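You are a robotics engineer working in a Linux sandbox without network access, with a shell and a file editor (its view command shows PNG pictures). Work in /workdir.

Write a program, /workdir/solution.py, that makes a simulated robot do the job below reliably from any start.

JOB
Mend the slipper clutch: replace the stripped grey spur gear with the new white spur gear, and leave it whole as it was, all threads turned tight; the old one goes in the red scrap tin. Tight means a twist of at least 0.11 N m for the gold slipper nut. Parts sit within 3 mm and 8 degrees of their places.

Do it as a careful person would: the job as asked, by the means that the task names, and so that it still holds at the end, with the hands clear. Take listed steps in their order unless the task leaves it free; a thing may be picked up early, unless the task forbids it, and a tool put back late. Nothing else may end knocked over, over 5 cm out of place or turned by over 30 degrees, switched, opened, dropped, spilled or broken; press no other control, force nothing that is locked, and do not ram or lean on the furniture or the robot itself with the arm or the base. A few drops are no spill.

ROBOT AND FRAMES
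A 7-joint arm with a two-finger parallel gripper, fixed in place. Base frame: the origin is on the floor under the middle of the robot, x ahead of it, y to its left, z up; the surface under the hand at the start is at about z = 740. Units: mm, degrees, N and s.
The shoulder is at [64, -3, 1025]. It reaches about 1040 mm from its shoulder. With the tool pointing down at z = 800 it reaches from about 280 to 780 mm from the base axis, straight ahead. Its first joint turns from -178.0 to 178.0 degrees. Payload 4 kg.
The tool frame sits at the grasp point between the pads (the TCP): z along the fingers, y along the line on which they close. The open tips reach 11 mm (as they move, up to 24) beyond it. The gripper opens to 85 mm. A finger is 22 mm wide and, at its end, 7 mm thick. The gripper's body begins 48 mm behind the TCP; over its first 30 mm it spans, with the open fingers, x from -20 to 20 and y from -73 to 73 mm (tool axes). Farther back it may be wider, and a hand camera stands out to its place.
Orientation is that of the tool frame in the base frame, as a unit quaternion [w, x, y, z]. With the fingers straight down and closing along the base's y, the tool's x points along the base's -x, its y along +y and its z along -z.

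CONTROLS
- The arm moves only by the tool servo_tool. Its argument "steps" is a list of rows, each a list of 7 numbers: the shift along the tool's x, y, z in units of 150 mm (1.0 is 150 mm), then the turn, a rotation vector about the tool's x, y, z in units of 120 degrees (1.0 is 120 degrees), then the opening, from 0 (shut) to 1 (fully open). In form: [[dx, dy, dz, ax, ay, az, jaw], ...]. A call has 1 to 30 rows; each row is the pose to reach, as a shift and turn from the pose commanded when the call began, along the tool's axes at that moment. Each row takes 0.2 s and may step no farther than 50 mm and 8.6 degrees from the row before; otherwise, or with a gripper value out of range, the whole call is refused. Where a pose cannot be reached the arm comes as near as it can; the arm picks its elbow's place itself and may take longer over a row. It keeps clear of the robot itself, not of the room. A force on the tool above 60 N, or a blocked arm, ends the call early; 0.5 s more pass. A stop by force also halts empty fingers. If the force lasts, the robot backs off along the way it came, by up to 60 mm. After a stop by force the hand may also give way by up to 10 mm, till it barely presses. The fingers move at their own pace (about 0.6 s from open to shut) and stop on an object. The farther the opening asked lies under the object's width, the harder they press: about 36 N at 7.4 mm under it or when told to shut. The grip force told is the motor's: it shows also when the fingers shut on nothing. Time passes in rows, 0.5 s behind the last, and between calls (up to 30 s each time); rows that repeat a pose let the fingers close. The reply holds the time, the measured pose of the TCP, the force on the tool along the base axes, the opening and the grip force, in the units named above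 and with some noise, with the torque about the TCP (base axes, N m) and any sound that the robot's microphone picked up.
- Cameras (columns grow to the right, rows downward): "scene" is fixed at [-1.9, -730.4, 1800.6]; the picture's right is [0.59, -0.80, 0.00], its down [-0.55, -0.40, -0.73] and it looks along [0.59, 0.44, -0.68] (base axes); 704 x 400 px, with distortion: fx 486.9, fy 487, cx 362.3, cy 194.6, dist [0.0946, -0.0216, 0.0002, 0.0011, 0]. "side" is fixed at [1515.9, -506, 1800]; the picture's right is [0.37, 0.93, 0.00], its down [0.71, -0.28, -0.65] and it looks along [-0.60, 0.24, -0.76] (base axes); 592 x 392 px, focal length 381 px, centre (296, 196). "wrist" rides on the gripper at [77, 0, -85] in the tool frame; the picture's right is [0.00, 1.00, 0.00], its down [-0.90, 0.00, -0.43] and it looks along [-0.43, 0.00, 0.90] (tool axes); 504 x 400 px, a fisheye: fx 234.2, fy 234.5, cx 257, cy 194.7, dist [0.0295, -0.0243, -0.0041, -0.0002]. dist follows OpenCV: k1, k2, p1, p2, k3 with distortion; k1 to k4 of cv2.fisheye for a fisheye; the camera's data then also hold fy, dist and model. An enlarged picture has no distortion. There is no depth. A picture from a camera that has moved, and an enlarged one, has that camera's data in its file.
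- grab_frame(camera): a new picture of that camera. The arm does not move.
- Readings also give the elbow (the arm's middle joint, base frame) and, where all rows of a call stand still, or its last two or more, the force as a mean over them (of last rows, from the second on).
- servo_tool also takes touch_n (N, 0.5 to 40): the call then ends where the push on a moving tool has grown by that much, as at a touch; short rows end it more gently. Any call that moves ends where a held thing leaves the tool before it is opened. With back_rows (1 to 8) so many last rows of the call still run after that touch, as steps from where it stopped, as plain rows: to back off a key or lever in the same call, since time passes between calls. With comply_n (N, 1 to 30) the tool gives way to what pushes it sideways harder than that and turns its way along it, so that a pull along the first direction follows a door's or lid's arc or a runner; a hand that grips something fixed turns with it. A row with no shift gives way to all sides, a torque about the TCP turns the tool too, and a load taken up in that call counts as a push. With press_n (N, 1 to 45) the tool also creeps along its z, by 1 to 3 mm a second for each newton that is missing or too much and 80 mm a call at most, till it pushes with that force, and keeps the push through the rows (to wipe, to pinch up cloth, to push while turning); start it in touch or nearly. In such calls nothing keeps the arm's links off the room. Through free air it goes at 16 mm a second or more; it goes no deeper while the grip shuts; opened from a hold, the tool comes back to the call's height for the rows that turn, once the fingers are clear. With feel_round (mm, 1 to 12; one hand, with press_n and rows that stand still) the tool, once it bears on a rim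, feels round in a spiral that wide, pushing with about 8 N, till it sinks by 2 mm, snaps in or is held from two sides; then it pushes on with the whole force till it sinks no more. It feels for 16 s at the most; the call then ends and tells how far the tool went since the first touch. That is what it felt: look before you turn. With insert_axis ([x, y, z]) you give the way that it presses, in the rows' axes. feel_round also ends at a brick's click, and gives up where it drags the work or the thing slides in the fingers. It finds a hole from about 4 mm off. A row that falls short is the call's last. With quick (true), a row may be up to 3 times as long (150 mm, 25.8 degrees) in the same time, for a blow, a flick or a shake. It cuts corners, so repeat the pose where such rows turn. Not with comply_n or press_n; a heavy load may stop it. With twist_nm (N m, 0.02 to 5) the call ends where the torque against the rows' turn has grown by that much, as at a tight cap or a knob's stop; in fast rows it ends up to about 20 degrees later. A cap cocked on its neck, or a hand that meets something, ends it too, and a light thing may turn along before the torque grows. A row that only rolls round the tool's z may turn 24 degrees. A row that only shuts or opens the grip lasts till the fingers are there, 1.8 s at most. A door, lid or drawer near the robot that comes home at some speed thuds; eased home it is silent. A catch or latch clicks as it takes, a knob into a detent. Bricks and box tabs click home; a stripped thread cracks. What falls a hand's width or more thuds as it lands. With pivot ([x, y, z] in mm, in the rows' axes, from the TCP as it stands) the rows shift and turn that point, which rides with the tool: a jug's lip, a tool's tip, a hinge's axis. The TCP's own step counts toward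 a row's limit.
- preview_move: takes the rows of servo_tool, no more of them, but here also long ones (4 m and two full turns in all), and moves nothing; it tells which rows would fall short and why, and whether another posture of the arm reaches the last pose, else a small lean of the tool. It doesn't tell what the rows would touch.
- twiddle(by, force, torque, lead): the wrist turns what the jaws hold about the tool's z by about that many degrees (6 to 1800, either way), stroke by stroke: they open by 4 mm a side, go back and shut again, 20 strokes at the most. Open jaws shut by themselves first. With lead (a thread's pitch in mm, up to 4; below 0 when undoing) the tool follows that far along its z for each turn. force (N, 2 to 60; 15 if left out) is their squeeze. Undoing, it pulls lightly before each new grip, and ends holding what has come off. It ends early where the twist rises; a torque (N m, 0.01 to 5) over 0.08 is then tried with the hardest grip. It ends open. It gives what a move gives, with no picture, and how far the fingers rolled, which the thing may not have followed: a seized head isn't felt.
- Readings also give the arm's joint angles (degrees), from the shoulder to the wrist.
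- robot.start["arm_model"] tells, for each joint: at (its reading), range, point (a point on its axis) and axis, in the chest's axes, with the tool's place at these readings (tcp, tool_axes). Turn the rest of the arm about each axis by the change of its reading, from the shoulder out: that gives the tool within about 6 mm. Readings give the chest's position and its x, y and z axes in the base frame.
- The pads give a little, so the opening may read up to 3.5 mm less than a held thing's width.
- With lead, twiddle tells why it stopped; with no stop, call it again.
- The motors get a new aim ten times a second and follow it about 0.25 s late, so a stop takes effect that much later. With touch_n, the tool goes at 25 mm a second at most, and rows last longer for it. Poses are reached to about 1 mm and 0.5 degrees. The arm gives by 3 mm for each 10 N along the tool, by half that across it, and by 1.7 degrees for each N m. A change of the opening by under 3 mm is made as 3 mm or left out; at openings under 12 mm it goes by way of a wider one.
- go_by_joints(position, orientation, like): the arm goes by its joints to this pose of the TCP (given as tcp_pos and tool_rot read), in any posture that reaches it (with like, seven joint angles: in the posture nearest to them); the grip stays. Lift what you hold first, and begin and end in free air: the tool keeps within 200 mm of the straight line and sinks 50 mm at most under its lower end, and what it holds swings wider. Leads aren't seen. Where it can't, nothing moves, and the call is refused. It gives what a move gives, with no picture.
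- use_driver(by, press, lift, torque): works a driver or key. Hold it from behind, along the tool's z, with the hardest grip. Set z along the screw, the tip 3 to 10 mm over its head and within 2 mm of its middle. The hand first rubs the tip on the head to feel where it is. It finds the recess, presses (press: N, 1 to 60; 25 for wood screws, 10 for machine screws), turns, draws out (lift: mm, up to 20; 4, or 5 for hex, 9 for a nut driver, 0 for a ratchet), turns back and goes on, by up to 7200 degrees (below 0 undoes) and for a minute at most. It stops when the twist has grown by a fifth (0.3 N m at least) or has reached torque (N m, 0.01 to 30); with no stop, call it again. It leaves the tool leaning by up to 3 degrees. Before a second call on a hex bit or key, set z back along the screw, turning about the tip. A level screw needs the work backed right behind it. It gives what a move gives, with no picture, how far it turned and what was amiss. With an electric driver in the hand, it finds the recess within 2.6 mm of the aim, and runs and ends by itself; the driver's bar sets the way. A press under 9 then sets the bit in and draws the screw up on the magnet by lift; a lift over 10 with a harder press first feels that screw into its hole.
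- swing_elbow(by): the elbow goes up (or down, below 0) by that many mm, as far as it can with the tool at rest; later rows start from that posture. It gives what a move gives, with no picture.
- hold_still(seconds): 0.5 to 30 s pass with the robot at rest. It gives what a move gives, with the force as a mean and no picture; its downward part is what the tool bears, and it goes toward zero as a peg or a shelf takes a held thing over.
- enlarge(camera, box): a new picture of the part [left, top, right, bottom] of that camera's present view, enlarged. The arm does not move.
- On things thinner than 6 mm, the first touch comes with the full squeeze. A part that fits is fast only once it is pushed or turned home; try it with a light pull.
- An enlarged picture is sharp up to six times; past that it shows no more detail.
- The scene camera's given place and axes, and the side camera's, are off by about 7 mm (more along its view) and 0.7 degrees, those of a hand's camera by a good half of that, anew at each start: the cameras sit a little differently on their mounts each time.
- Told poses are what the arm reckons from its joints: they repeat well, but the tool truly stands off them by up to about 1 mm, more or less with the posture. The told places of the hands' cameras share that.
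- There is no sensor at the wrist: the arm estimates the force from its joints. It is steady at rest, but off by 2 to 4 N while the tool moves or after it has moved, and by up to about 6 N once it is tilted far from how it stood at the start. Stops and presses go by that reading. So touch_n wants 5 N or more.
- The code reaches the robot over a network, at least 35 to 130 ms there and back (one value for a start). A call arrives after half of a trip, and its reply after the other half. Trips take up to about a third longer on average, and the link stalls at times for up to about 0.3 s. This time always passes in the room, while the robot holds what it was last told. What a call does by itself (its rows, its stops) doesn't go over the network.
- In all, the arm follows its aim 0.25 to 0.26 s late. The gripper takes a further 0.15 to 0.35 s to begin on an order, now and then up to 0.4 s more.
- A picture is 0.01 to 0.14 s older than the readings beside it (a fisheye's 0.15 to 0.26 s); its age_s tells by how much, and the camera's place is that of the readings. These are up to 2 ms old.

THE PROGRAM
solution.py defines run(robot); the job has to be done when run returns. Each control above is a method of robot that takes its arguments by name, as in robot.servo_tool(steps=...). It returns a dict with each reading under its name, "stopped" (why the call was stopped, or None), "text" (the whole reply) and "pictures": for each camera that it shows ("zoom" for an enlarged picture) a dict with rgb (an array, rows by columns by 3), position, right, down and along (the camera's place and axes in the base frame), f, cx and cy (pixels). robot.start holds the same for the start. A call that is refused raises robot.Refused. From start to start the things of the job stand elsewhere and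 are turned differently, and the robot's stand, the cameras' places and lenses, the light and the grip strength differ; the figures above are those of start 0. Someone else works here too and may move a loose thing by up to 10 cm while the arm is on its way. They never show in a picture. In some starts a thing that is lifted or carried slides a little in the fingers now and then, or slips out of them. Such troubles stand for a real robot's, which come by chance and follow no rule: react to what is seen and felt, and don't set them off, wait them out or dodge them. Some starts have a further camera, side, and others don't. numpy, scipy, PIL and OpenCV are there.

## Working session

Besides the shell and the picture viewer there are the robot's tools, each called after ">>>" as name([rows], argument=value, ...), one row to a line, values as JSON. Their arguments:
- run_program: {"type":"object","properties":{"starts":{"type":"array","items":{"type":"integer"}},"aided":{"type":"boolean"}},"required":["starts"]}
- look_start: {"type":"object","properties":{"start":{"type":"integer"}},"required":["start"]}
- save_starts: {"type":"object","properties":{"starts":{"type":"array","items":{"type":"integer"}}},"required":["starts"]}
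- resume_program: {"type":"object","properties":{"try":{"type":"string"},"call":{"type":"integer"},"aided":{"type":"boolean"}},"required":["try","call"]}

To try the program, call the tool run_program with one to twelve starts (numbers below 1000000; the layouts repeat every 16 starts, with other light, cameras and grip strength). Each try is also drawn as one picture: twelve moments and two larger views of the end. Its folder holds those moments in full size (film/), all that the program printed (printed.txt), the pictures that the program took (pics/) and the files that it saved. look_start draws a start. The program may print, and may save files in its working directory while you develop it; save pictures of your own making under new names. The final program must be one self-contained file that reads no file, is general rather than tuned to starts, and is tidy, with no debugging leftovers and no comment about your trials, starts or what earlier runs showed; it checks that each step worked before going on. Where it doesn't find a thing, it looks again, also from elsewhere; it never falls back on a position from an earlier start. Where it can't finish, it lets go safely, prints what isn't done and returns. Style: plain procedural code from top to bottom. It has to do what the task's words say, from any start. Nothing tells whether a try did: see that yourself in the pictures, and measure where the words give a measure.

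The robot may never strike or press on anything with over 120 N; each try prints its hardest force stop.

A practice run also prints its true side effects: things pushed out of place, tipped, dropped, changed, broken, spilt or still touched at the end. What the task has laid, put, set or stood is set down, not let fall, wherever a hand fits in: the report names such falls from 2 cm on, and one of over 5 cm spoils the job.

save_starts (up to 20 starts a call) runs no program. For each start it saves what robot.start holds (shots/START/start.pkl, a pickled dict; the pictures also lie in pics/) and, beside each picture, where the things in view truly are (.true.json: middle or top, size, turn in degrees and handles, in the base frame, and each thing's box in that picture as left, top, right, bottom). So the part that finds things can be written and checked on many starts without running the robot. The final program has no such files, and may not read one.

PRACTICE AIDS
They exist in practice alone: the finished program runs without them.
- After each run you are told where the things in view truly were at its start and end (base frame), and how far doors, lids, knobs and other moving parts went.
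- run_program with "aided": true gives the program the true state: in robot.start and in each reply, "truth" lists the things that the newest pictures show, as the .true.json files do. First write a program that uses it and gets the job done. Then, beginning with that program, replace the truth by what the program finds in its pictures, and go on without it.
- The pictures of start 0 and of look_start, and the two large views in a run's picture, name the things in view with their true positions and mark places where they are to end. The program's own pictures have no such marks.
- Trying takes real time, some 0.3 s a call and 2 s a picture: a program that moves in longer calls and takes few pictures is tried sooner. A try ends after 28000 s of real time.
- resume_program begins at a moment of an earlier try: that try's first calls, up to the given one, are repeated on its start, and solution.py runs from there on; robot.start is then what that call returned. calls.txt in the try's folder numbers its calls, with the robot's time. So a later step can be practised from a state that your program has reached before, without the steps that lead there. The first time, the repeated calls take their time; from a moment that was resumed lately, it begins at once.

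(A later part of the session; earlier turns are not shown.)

View /workdir/m.png

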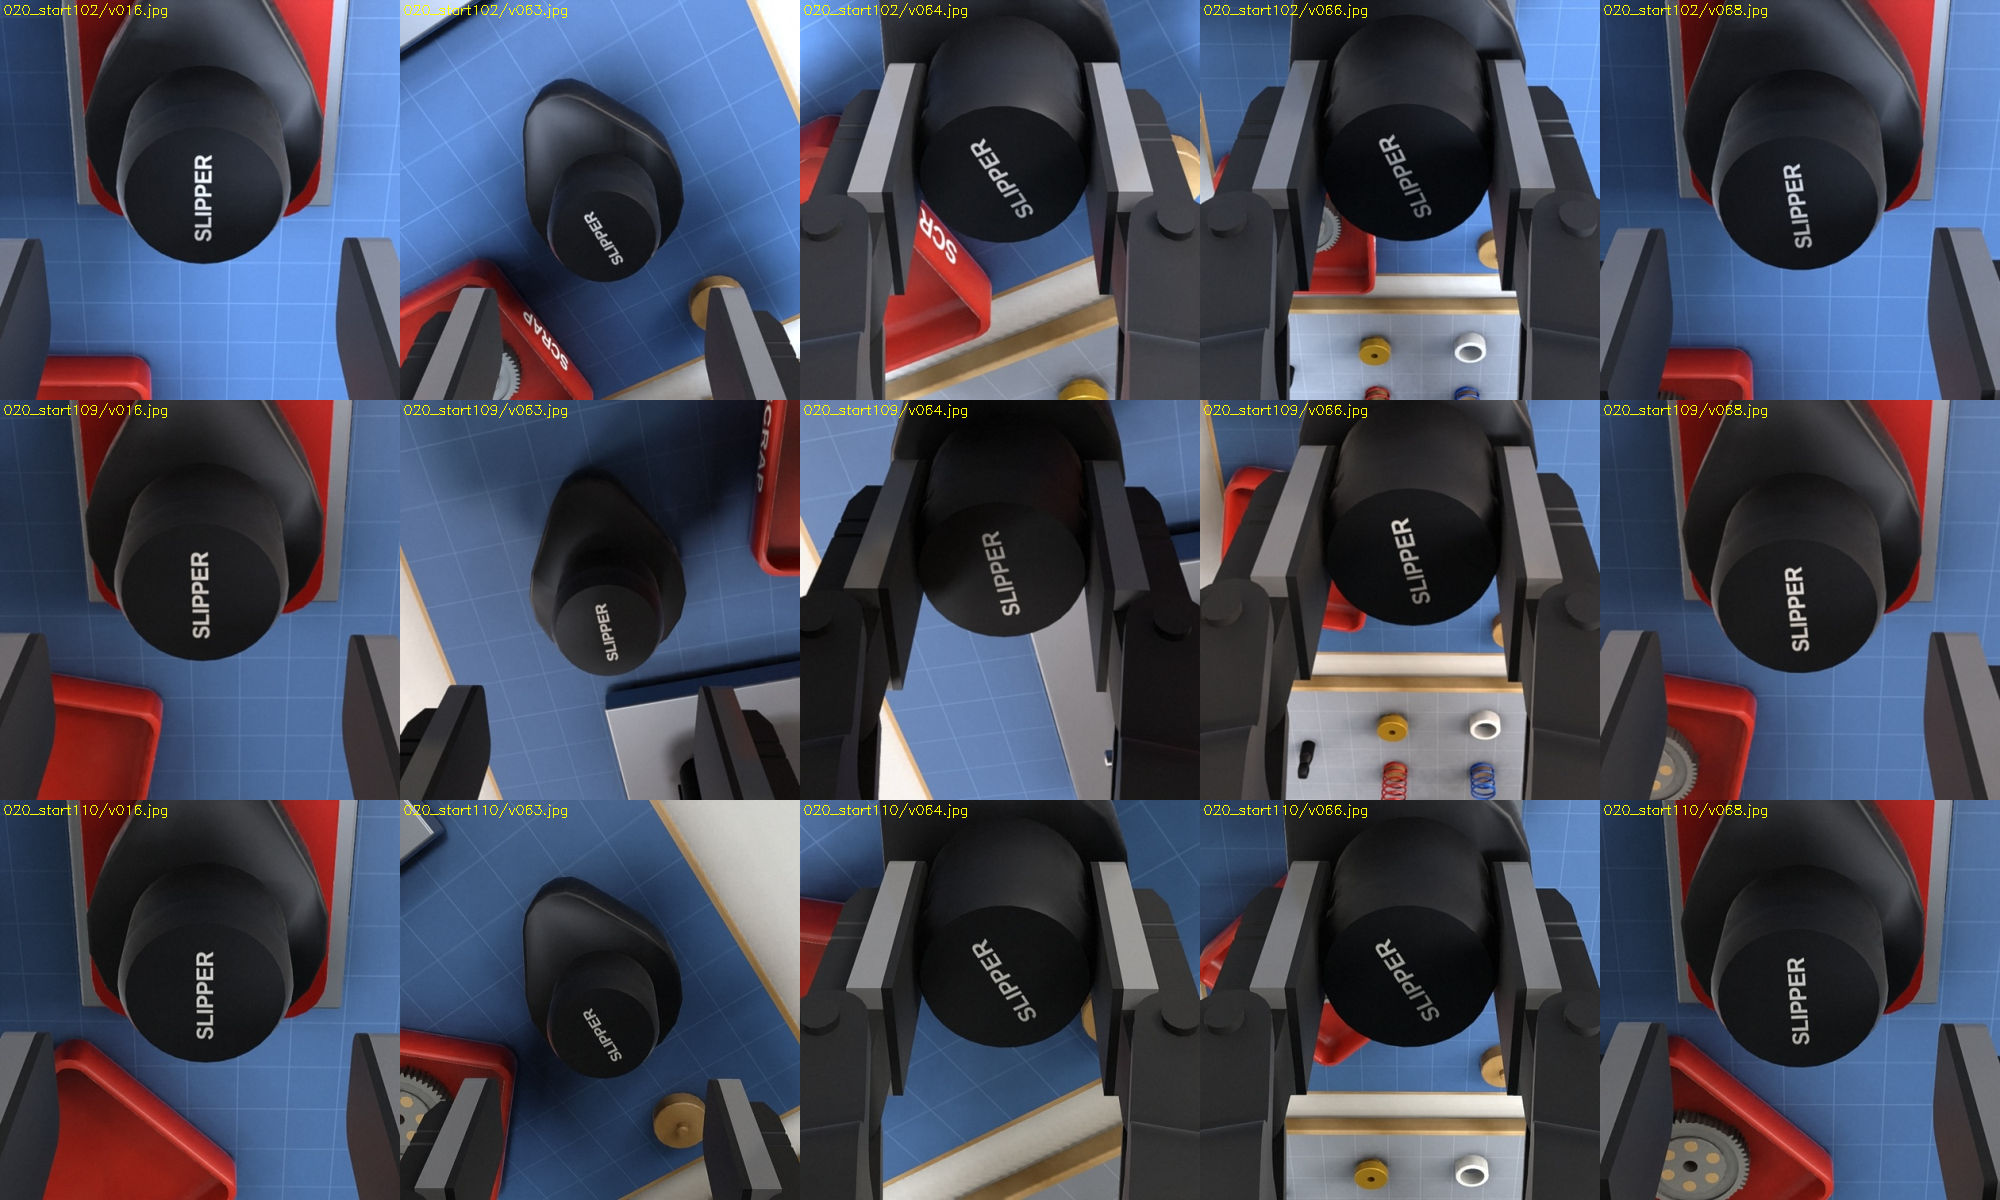

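```bash
cd /workdir && ls && wc -l src/*.py && cat src/10_head.py src/20_geom.py src/30_vision.py src/35_detect.py
```

```text
__pycache__
a0.png
a1.png
a2.png
a3.png
a4.png
build.sh
dev
last.sh
ls_starts.py
m.png
m2.png
m_scene.png
m_wrist.png
mont.py
pics
runs
shots
sm.sh
solution.py
src
start0
   28 src/10_head.py
   47 src/20_geom.py
  111 src/30_vision.py
   51 src/35_detect.py
  117 src/40_motion.py
  156 src/50_find.py
   71 src/60_room.py
  221 src/70_job.py
  802 total
"""Mend the slipper clutch: the stripped spur gear goes in the scrap tin, the new one on the shaft.

Lengths are in mm and angles in degrees, in the robot's base frame. A place is [x, y, z, yaw]: the middle of a
thing's foot and its turn about the vertical. The hand's yaw is the direction in which its camera stands out.
"""
import cv2
import numpy as np
from scipy.optimize import least_squares
from scipy.spatial.transform import Rotation

TABLE_Z, BOARD_Z, BOSS_Z, MOUNT_Z, SHAFT_TOP = 740.0, 750.0, 758.0, 818.0, 859.0
SURVEY_Z, TRAVEL_Z = 1000.0, 905.0
PAD_CIRCLE = 10.0
PITCH, TWIST = 0.8, 0.15

# seat: height of the foot on the gearbox; grip: height of the TCP over the foot; width: as the fingers read it.
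PARTS = {
    'cover': dict(seat=818.0, height=50.0, radius=41.0, grip=50.0, width=34.5, colour='bare'),
    'nut': dict(seat=852.0, height=10.0, radius=8.2, grip=25.5, width=16.5, colour='gold'),
    'spring': dict(seat=840.0, height=12.0, radius=5.2, grip=27.0, width=10.9, colour='bare'),
    'plate': dict(seat=834.0, height=5.6, radius=13.4, grip=25.0, width=26.9, colour='purple'),
    'old gear': dict(seat=828.0, height=6.0, radius=22.5, grip=21.0, width=44.6, colour='cork'),
    'new gear': dict(seat=828.0, height=6.0, radius=22.5, grip=21.0, width=44.6, colour='cork'),
}

S = {}


# ---------------------------------------------------------------- shapes

def spin(points, yaw):
    c, s = np.cos(np.radians(yaw)), np.sin(np.radians(yaw))
    return np.asarray(points, float) @ np.array([[c, s], [-s, c]])


def wrap(angle, period=360.0):
    return (angle + period / 2) % period - period / 2


def apart(a, b):
    return float(np.hypot(a[0] - b[0], a[1] - b[1]))


def beside(place, x, y):
    """The point at x, y in a place's own axes."""
    return np.asarray(place[:2]) + spin([x, y], place[3])


def circle(radius, x=0.0, y=0.0, corners=48):
    a = np.arange(corners) * 2 * np.pi / corners
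    return np.c_[x + radius * np.cos(a), y + radius * np.sin(a)]


def oblong(x0, x1, half_width, rounding=0.0):
    return np.vstack([circle(rounding, x, y * (half_width - rounding))
                      for x in (x0 + rounding, x1 - rounding) for y in (-1, 1)])


def body(name):
    """A thing's shape as convex prisms: (outline, bottom, top) over its foot."""
    if name == 'board':
        return [(oblong(-240, 240, 110), 0, 0)]
    if name == 'mount':
        return [(oblong(-35.2, 50.0, 30.5, 15), 0, 0)]
    if name == 'tin':
        return [(oblong(-45, 45, 40, 8), 14, 18)]
    if name == 'lettering':
        return [(oblong(-9.6, 9.6, 1.7), 0, 0)]
    if name == 'pads':
        return [(circle(2.6, x, y), 0, 0) for x, y in circle(PAD_CIRCLE, corners=6)]
    if name == 'cover':
        return [(np.vstack([circle(26.5), circle(11, 30)]), 0, 23), (circle(17), 23, 50)]
    return [(circle(PARTS[name]['radius']), 0, PARTS[name]['height'])]


# ---------------------------------------------------------------- pictures

def camera_axes(pic):
    return np.array([pic['right'], pic['down'], pic['along']], float).T


def project(pic, points):
    c = (np.asarray(points, float) - pic['position']) @ camera_axes(pic)
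    flat = c[..., :2] / np.maximum(c[..., 2:], 1e-3)
    r = np.linalg.norm(flat, axis=-1, keepdims=True) + 1e-9
    k = pic.get('dist')
    if pic.get('model') == 'fisheye':
        t = np.arctan(r)
        flat = flat * t * np.polyval([*k[::-1], 1], t * t) / r
    elif k is not None:
        flat = flat * np.polyval([k[4], k[1], k[0], 1], np.minimum(r, 1.2) ** 2)
    return flat * [pic['f'], pic.get('fy') or pic['f']] + [pic['cx'], pic['cy']]


def corrected(pic, mount):
    """The hand camera's picture with the measured shift and turn of its mount."""
    turn = Rotation.from_rotvec(pic['tool'] @ mount[3:], degrees=True).as_matrix()
    right, down, along = (turn @ camera_axes(pic)).T
    return dict(pic, position=pic['position'] + pic['tool'] @ mount[:3], right=right, down=down, along=along)


def ramp(value, low, high):
    return np.clip((value - low) / (high - low), 0, 1)


def tone(pic, colour):
    """How much each pixel is of a colour, from 0 to 1."""
    rgb = cv2.GaussianBlur(np.asarray(pic['rgb'], np.float32), (0, 0), 0.8)
    light = rgb.sum(2)
    r, g, b = np.moveaxis(rgb / (light[..., None] + 15), 2, 0)
    blue = ramp(b - r, 0.04, 0.14) * ramp(g - r, -0.02, 0.03)
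    if colour == 'board':
        pale = ramp(abs(b - r), 0.1, 0.06) * ramp(light, 200, 350)
        return 0.5 + 0.5 * blue * ramp(light, 80, 150) * ramp(b - g, 0.27, 0.21) - 0.5 * pale
    if colour == 'bare':
        return 1 - blue
    if colour == 'grey':
        return ramp(np.maximum(abs(b - r), abs(g - r)), 0.14, 0.07) * ramp(light, 100, 200)
    if colour == 'black':
        return (1 - blue) * ramp(light, 260, 150)
    if colour == 'red':
        return ramp(r - np.maximum(g, b), 0.05, 0.3)
    if colour == 'gold':
        return ramp(np.minimum(r, g) - b, 0.05, 0.22)
    if colour == 'purple':
        return ramp(np.minimum(r, b) - g, 0.0, 0.1)
    if colour == 'cork':
        return ramp(r - b, -0.05, 0.3)
    return np.log1p(light / 30) / 2


def top_view(pic, image, middle, z, half, res, unseen=0.5):
    """An image of that picture's pixels laid out on the level z: 2 half + 1 cells each way, res mm apart."""
    steps = np.arange(-half, half + 1) * res
    x, y = np.meshgrid(middle[0] + steps, middle[1] + steps)
    uv = np.clip(project(pic, np.dstack([x, y, np.full_like(x, z)])), -9, 9999).astype(np.float32)
    return cv2.remap(image.astype(np.float32), uv[..., 0], uv[..., 1], cv2.INTER_LINEAR, borderValue=unseen)


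def shadows(pic, name, place, z):
    """The outlines that a thing at a place shows to the camera, on the level z and from the place's middle."""
    eye = np.asarray(pic['position'])
    return [np.vstack([eye[:2] + (spin(outline, place[3]) + place[:2] - eye[:2]) * (eye[2] - z) / (eye[2] - place[2] - h)
                       for h in (bottom, top)]) - place[:2] for outline, bottom, top in body(name)]


def paint(outlines, half, res):
    mask = np.zeros((2 * half + 1, 2 * half + 1), np.uint8)
    for outline in outlines:
        cv2.fillConvexPoly(mask, cv2.convexHull(np.round((outline / res + half) * 16).astype(np.int32)), 1, shift=4)
    return mask


def summit(values, i):
    """The offset of the true peak from the highest sample."""
    if not 0 < i < len(values) - 1:
        return 0.0
    a, b, c = values[i - 1:i + 2]
    return float((c - a) / (2 * (2 * b - a - c) + 1e-12))


def match(pic, image, name, guess, reach, res, inner, outer, turns=(0,)):
    """The place near a guess where a band inside the thing's outline stands out most from a band around it.

    Gives the place and that contrast.
    """
    guess = np.asarray(guess, float)
    z = guess[2] + max(top for _, _, top in body(name)) / 2
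    outlines = [shadows(pic, name, guess + [0, 0, 0, turn], z) for turn in turns]
    half = int((max(abs(o).max() for each in outlines for o in each) + outer) / res) + 2
    span = int(reach / res) + 1
    view = top_view(pic, image, guess, z, half + span, res)
    found = []
    for each in outlines:
        mask = paint(each, half, res)
        inside = mask * (cv2.distanceTransform(mask, cv2.DIST_L2, 5) <= inner / res)
        around = (1 - mask) * (cv2.distanceTransform(1 - mask, cv2.DIST_L2, 5) <= outer / res)
        score = cv2.matchTemplate(view, (inside / inside.sum() - around / around.sum()).astype(np.float32), cv2.TM_CCORR)
        row, col = np.unravel_index(score.argmax(), score.shape)
        found.append((score[row, col], col + summit(score[row], col), row + summit(score[:, col], row)))
    scores = [f[0] for f in found]
    best = int(np.argmax(scores))
    turn = turns[best] + (summit(scores, best) * (turns[1] - turns[0]) if len(turns) > 1 else 0)
    return guess + [(found[best][1] - span) * res, (found[best][2] - span) * res, 0, turn], float(scores[best])


def closely(pic, colour, name, guess, reach, inner, outer, turns=(0,), res=0.2):
    """A rough match within reach of the guess, then a fine one on the edge. Gives the place and the rough contrast."""
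    image = tone(pic, colour)
    place, contrast = match(pic, image, name, guess, reach, max(0.4, reach / 100), inner, outer, turns)
    fine_turns = (0,) if len(turns) == 1 else np.arange(-3, 3.1) * (turns[1] - turns[0]) / 4
    return match(pic, image, name, place, 2 + reach / 50, res, min(inner, 7 * res), min(outer, 7 * res), fine_turns)[0], contrast


def patch_moments(pic, image, middle, z, radius):
    """The middle and the long axis of what stands out on a small round patch."""
    res = 0.1
    half = int(radius / res)
    view = top_view(pic, image, middle, z, half, res)
    inside = paint([circle(radius)], half, res) > 0
    low, high = np.percentile(view[inside], [8, 95])
    m = cv2.moments((ramp(view, 0.7 * low + 0.3 * high, 0.3 * low + 0.7 * high + 1e-6) * inside).astype(np.float32))
    weight = m['m00'] + 1e-9
    return (np.asarray(middle[:2]) + (np.array([m['m10'], m['m01']]) / weight - half) * res,
            np.degrees(np.arctan2(2 * m['mu11'], m['mu20'] - m['mu02'])) / 2)


def sample(pic, image, points):
    uv = project(pic, points).astype(np.float32)[None]
    return cv2.remap(cv2.blur(image.astype(np.float32), (5, 5)), uv[..., 0], uv[..., 1], cv2.INTER_LINEAR)[0]


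def see_pads(name, pic, guess, reach):
    """A gear's place and the middles of its six cork pads, or None. Only the new gear is lighter than its pads."""
    image = tone(pic, 'cork')
    top = np.asarray(guess, float) + [0, 0, PARTS[name]['height'], 0]
    place, _ = match(pic, image, 'pads', top, reach, 0.3, 3, 1.6, np.arange(-30, 30, 5))
    ring = np.array([[*beside(place, x, y), top[2]] for x, y in circle(PAD_CIRCLE, corners=12)])
    cork, green = sample(pic, image, ring), sample(pic, pic['rgb'][..., 1], ring)
    white = np.median(green[::2]) < 0.92 * np.median(green[1::2])
    if np.sort(cork[::2] - np.maximum(cork[1::2], np.roll(cork[1::2], 1)))[2] < 0.1 or white != (name == 'new gear'):
        return None
    pads = np.array([[*patch_moments(pic, image, pad, top[2], 4.2)[0], top[2]] for pad in ring[::2]])
    return np.array([place[0], place[1], guess[2], place[3]]), pads


def see_lettering(pic, guess, reach):
    """The cover's place from the white word on its top, or None."""
    image = tone(pic, 'light')
    top = np.asarray(guess, float) + [0, 0, PARTS['cover']['height'], 0]
    place, contrast = match(pic, image, 'lettering', top, reach, 0.3, 2, 4, np.arange(-24, 25, 4))
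    if contrast < 0.15:
        return None
    xy, yaw = patch_moments(pic, image, place, top[2], 12.0)
    return np.array([*xy, guess[2], place[3] + wrap(yaw - place[3], 180)])
```

```bash
cd /workdir && cat src/40_motion.py src/50_find.py
```

```text
# ---------------------------------------------------------------- the arm

def pointing_down(yaw):
    return Rotation.from_euler('z', yaw, degrees=True).as_matrix() @ np.diag([1.0, -1.0, -1.0])


def hand_yaw():
    return float(np.degrees(np.arctan2(S['tool'][1, 0], S['tool'][0, 0])))


def bearing(xy):
    return float(np.degrees(np.arctan2(xy[1] - S['axis'][1], xy[0] - S['axis'][0])))


def note(reply, adopt=True):
    """Keep a reply's readings; adopt: the pose that the arm aims at is now the one that it has."""
    w, x, y, z = reply['tool_rot']
    S.update(reply=reply, tcp=np.array(reply['tcp_pos'], float), tool=Rotation.from_quat([x, y, z, w]).as_matrix())
    if adopt:
        S.update(aim=S['tcp'].copy(), aim_tool=S['tool'].copy(), landings=1)
    return reply


def fell_short(reply):
    return any(key.startswith('out of reach') for key in reply)


def servo(rows, **options):
    """Run rows of shift (mm) and turn (degrees), and keep track of the pose that the arm aims at.

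    Each move lands a little off its aim, so the aim is reckoned from the rows and only averaged with the readings.
    """
    steps = [[*(np.asarray(row[:3]) / 150).tolist(), *(np.asarray(row[3:]) / 120).tolist(), S['jaw'] / 85] for row in rows]
    reply = S['robot'].servo_tool(steps=steps, **options)
    adopt = bool(reply['stopped']) or fell_short(reply) or 'press_n' in options
    note(reply, adopt)
    if not adopt:
        S['aim'] = S['aim'] + S['aim_tool'] @ rows[-1][:3]
        S['aim_tool'] = S['aim_tool'] @ Rotation.from_rotvec(rows[-1][3:], degrees=True).as_matrix()
        if np.linalg.norm(reply['wrist_force']) < 5 and np.linalg.norm(rows[-1][:3]) > 1.5 and 'touch_n' not in options:
            S['landings'] = min(S['landings'] + 1, 6) if np.linalg.norm(S['tcp'] - S['aim']) < 3 else 1
            S['aim'] += (S['tcp'] - S['aim']) / S['landings']
            off = Rotation.from_matrix(S['aim_tool'].T @ S['tool']).as_rotvec()
            S['aim_tool'] = S['aim_tool'] @ Rotation.from_rotvec(off / S['landings']).as_matrix()
    return reply


def move(point, tool=None, step=40.0, **options):
    """Go straight to a pose, step mm a row. True if nothing stopped the arm."""
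    tool = pointing_down(S['yaw']) if tool is None else tool
    while True:
        shift = S['aim_tool'].T @ (np.asarray(point, float) - S['aim'])
        turn = Rotation.from_matrix(S['aim_tool'].T @ tool).as_rotvec(degrees=True)
        count = max(1, int(np.ceil(max(np.linalg.norm(shift) / step, np.linalg.norm(turn) / 8))))
        reply = servo([np.r_[shift, turn] * (i + 1) / count for i in range(min(count, 30))], **options)
        if reply['stopped'] or count <= 30 or fell_short(reply):
            return not reply['stopped']


def rise(z, **options):
    return S['aim'][2] > z - 2 or move([*S['aim'][:2], z], **options)


def wrist_angle(xy, yaw):
    """What the last joint would read with the hand over xy at that yaw."""
    return wrap(S['reply']['joint angles'][6] + yaw - hand_yaw() - bearing(xy) + bearing(S['tcp']))


def travel(xy, yaw, z=TRAVEL_Z):
    """Go up, turn the hand the way that its last joint allows, and go over xy at the height z."""
    if apart(S['aim'], xy) > 20 or abs(wrap(yaw - hand_yaw())) > 10:
        if not rise(z, step=30):
            return False
    roll = S['reply']['joint angles'][6] - wrist_angle(xy, yaw) - wrap(bearing(xy) - bearing(S['tcp']))
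    S['yaw'] = yaw
    if abs(roll) > 25:
        count = int(np.ceil(abs(roll) / 20))
        if servo([[0, 0, 0, 0, 0, roll * (i + 1) / count] for i in range(count)])['stopped']:
            return False
    if apart(S['aim'], xy) > 20 and S['aim'][2] > z + 2:
        if not move([*xy[:2], min(S['aim'][2], max(z, TRAVEL_Z + 25))]):
            return False
    return move([*xy[:2], z])


def set_fingers(opening):
    S['jaw'] = float(opening)
    return servo([np.zeros(6)])['finger_gap']


def twiddle(**options):
    reply = note(S['robot'].twiddle(**options))
    S['jaw'] = 0.0 if reply['gripper_force'] > 3 else min(85.0, reply['finger_gap'])
    return reply['stopped'] or ''


def look(point, radius, settle=True):
    """An enlarged picture from the hand's camera of what lies within radius of a point."""
    if settle:
        note(S['robot'].hold_still(seconds=0.5), adopt=False)
    lens = S['lens']
    carry = S['tool'] @ lens['tool'].T
    lens = corrected(dict(lens, position=S['tcp'] + carry @ (lens['position'] - lens['tcp']), tool=S['tool'],
                          **{key: carry @ lens[key] for key in ('right', 'down', 'along')}), S['mount'])
    rows, columns = lens['rgb'].shape[:2]
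    half = int(np.clip(lens['f'] * np.arctan(radius / np.linalg.norm(point[:3] - lens['position'])), 42, 150))
    u, v = np.clip(project(lens, point[:3]), half, [columns - half, rows - half]).astype(int).tolist()
    reply = S['robot'].enlarge(camera='wrist', box=[u - half, v - half, u + half, v + half])
    return corrected(dict(reply['pictures']['zoom'], tool=S['tool']), S['mount'])


def wide_look():
    note(S['robot'].hold_still(seconds=0.5), adopt=False)
    reply = S['robot'].grab_frame(camera='wrist')
    return corrected(dict(reply['pictures']['wrist'], tool=S['tool']), S['mount'])


# ---------------------------------------------------------------- finding things

def find_board():
    """Find the blue board in the pictures at hand, go over it and make sure from there."""
    robot = S['robot']
    for attempt in range(2):
        for camera in ('wrist', 'scene', 'side'):
            if camera not in robot.start['pictures']:
                continue
            pic = (robot.grab_frame(camera=camera) if attempt else robot.start)['pictures'][camera]
            board, contrast = match(pic, tone(pic, 'board'), 'board', [250, 0, BOARD_Z, 0], 800, 8, 200, 40, np.arange(-90, 90, 5))
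            if contrast < 0.3:
                continue
            if spin(S['axis'] - board[:2], -board[3])[1] > 0:
                board[3] += 180
            xy = within_reach(beside(board, -150, -20), 600)
            x, y, z, w = Rotation.from_matrix(pointing_down(board[3])).as_quat().tolist()
            like = [bearing(xy), 30, 0, 80, 0, 70, float(wrap(board[3] - bearing(xy)))]
            try:
                note(robot.go_by_joints(position=[*xy.tolist(), SURVEY_Z + 40], orientation=[w, x, y, z], like=like))
            except robot.Refused:
                travel(xy, board[3], max(S['aim'][2], SURVEY_Z + 40))
            S['yaw'] = board[3]
            if measure_board(board):
                return
            rise(SURVEY_Z + 40)
    raise RuntimeError('the blue board is not found')


def measure_board(guess):
    travel(within_reach(beside(guess, -110, 0), 610), guess[3], SURVEY_Z)
    pic = wide_look()
    board, contrast = match(pic, tone(pic, 'board'), 'board', guess, 120, 2, 25, 25, np.arange(-10, 11, 1))
    if contrast > 0.28:
        S['board'] = board
    return contrast > 0.28


def within_reach(xy, limit):
    offset = np.asarray(xy[:2]) - S['axis']
    return S['axis'] + offset * min(1.0, limit / np.linalg.norm(offset))


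def see(name, pic, guess, reach, turn=12):
    """A thing's place in a picture, within reach of a guess and up to turn degrees from its yaw; or None."""
    turns = np.arange(-turn, turn + 1, 3 if turn <= 30 else 6)
    if name == 'gearbox':
        place, contrast = closely(pic, 'red', 'mount', guess, reach, 5, 3, turns)
        return place if contrast > 0.4 else None
    if name == 'tin':
        place, contrast = closely(pic, 'red', 'tin', guess, reach, 40, 6, np.arange(-90, 90, 6), res=0.5)
        return place if contrast > 0.65 else None
    if name == 'cover':
        if reach > 12:
            guess, contrast = closely(pic, 'bare', 'cover', guess, reach, 10, 5, turns, res=0.5)
            if contrast < 0.4:
                return None
        return see_lettering(pic, guess, 12)
    if 'gear' in name:
        found = see_pads(name, pic, guess, reach)
        return None if found is None else found[0]
    place, contrast = closely(pic, PARTS[name]['colour'], name, guess, reach, 14, 3)
    return place if contrast > 0.55 else None


def survey(name, z):
    """Look over the board, from one side and then from others, for a thing whose foot is at about the height z."""
    board = S['board']
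    shape, colour, radius, turns = {
        'gearbox': ('mount', 'red', 52, np.arange(-40, 41, 8)),
        'tin': ('tin', 'red', 60, np.arange(-90, 90, 10)),
        'cover': ('cover', 'black', 41, np.arange(-180, 180, 15)),
    }.get(name) or (name, 'grey' if 'gear' in name else PARTS[name]['colour'], PARTS[name]['radius'], (0,))
    for x, y in ((-110, 0), (0, -40), (-200, -70), (-130, 60), (100, -60), (-60, -130)):
        travel(within_reach(beside(board, x, y), 610), board[3], SURVEY_Z)
        pic = wide_look()
        image = tone(pic, colour)
        for _ in range(4):
            guess, contrast = match(pic, image, shape, [*S['tcp'][:2], z, board[3]], 200, 1.2, 5 if name == 'gearbox' else 40, 5, turns)
            if contrast < 0.3:
                break
            place = see(name, look(guess, radius + 30, settle=False), guess, 15)
            if place is not None:
                return place
            u, v = project(pic, guess[:3]).astype(int).tolist()
            cv2.circle(image, (u, v), int(0.8 * radius * pic['f'] / (pic['position'][2] - z)) + 2, 0.0, -1)
    raise RuntimeError(f'the {name} is not found')


def calibrate():
    """Measure how the hand's camera sits on its mount, from the new gear's pads seen from several sides."""
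    for _ in range(3):
        S['mount'] = np.zeros(6)
        gear = survey('new gear', BOSS_Z)
        low = 815 if apart(gear, S['gearbox']) > 160 else TRAVEL_Z
        views = []
        for x, y, z, turn in ((0, 0, TRAVEL_Z + 10, 0), (-40, 45, low + 50, 0), (0, 0, low, -70), (0, 0, low, 0), (0, 0, low, 110)):
            S['yaw'] = S['board'][3] + turn
            point = [*(gear[:2] + spin([x, y], S['board'][3])), z]
            move(point) if views else travel(point, S['yaw'], z)
            pic = look(gear, 42)
            found = see_pads('new gear', pic, gear, 25)
            if found is None:
                break
            gear[3] = found[0][3]
            if not views:
                gear = found[0]
            views.append((pic, project(pic, found[1])))
        else:
            top = BOSS_Z + PARTS['new gear']['height']
            fit = least_squares(mount_errors, np.r_[np.zeros(6), gear[:2], top, gear[3]], args=(views, top))
            if np.sqrt(np.mean(fit.fun ** 2)) < 3:
                S['mount'] = fit.x[:6]
                S['new gear'] = np.array([fit.x[6], fit.x[7], BOSS_Z, fit.x[9]])
                return
    raise RuntimeError('the new gear is not seen clearly')


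def mount_errors(values, views, top):
    """How far the pads lie from where a mount (6 values) and a gear (x, y, z, yaw) would put them, in usual errors."""
    pads = np.c_[spin(circle(PAD_CIRCLE, corners=6), values[9]) + values[6:8], np.full(6, values[8])]
    errors = [values[:3] / 4, values[3:6] / 0.4, [(values[8] - top) / 0.5]]
    for pic, pixels in views:
        off = (project(corrected(pic, values[:6]), pads) - pixels) * np.linalg.norm(pads[0] - pic['position']) / pic['f']
        errors += [off.mean(0) / 0.15, (off - off.mean(0)).ravel() / 0.025]
    return np.concatenate(errors)


def over_gearbox(z=TRAVEL_Z):
    """Bring the hand over the shaft and measure the gearbox's place from there."""
    for _ in range(4):
        box = S['gearbox']
        if not travel(box, box[3], z):
            return False
        place = see('gearbox', look(np.r_[beside(box, 12, 0), MOUNT_Z], 62), box, 25)
        S['gearbox'] = survey('gearbox', MOUNT_Z) if place is None else place
        if place is not None and apart(place, box) < 8 and abs(wrap(place[3] - box[3])) < 5:
            return True
    raise RuntimeError('the gearbox is not seen clearly')


def on_shaft(name):
    """Where a part belongs."""
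    box = S['gearbox']
    return np.array([box[0], box[1], PARTS[name]['seat'], box[3]])


def seated(name):
    """With the hand over the shaft: whether the part is seen in its place. One that sits high is seen off the shaft."""
    place = on_shaft(name)
    if name == 'spring':
        return True
    seen = see(name, look(place + [0, 0, PARTS[name]['height'], 0], 38, settle=False), place, 10)
    return seen is not None and apart(seen, place) < 1.6
```

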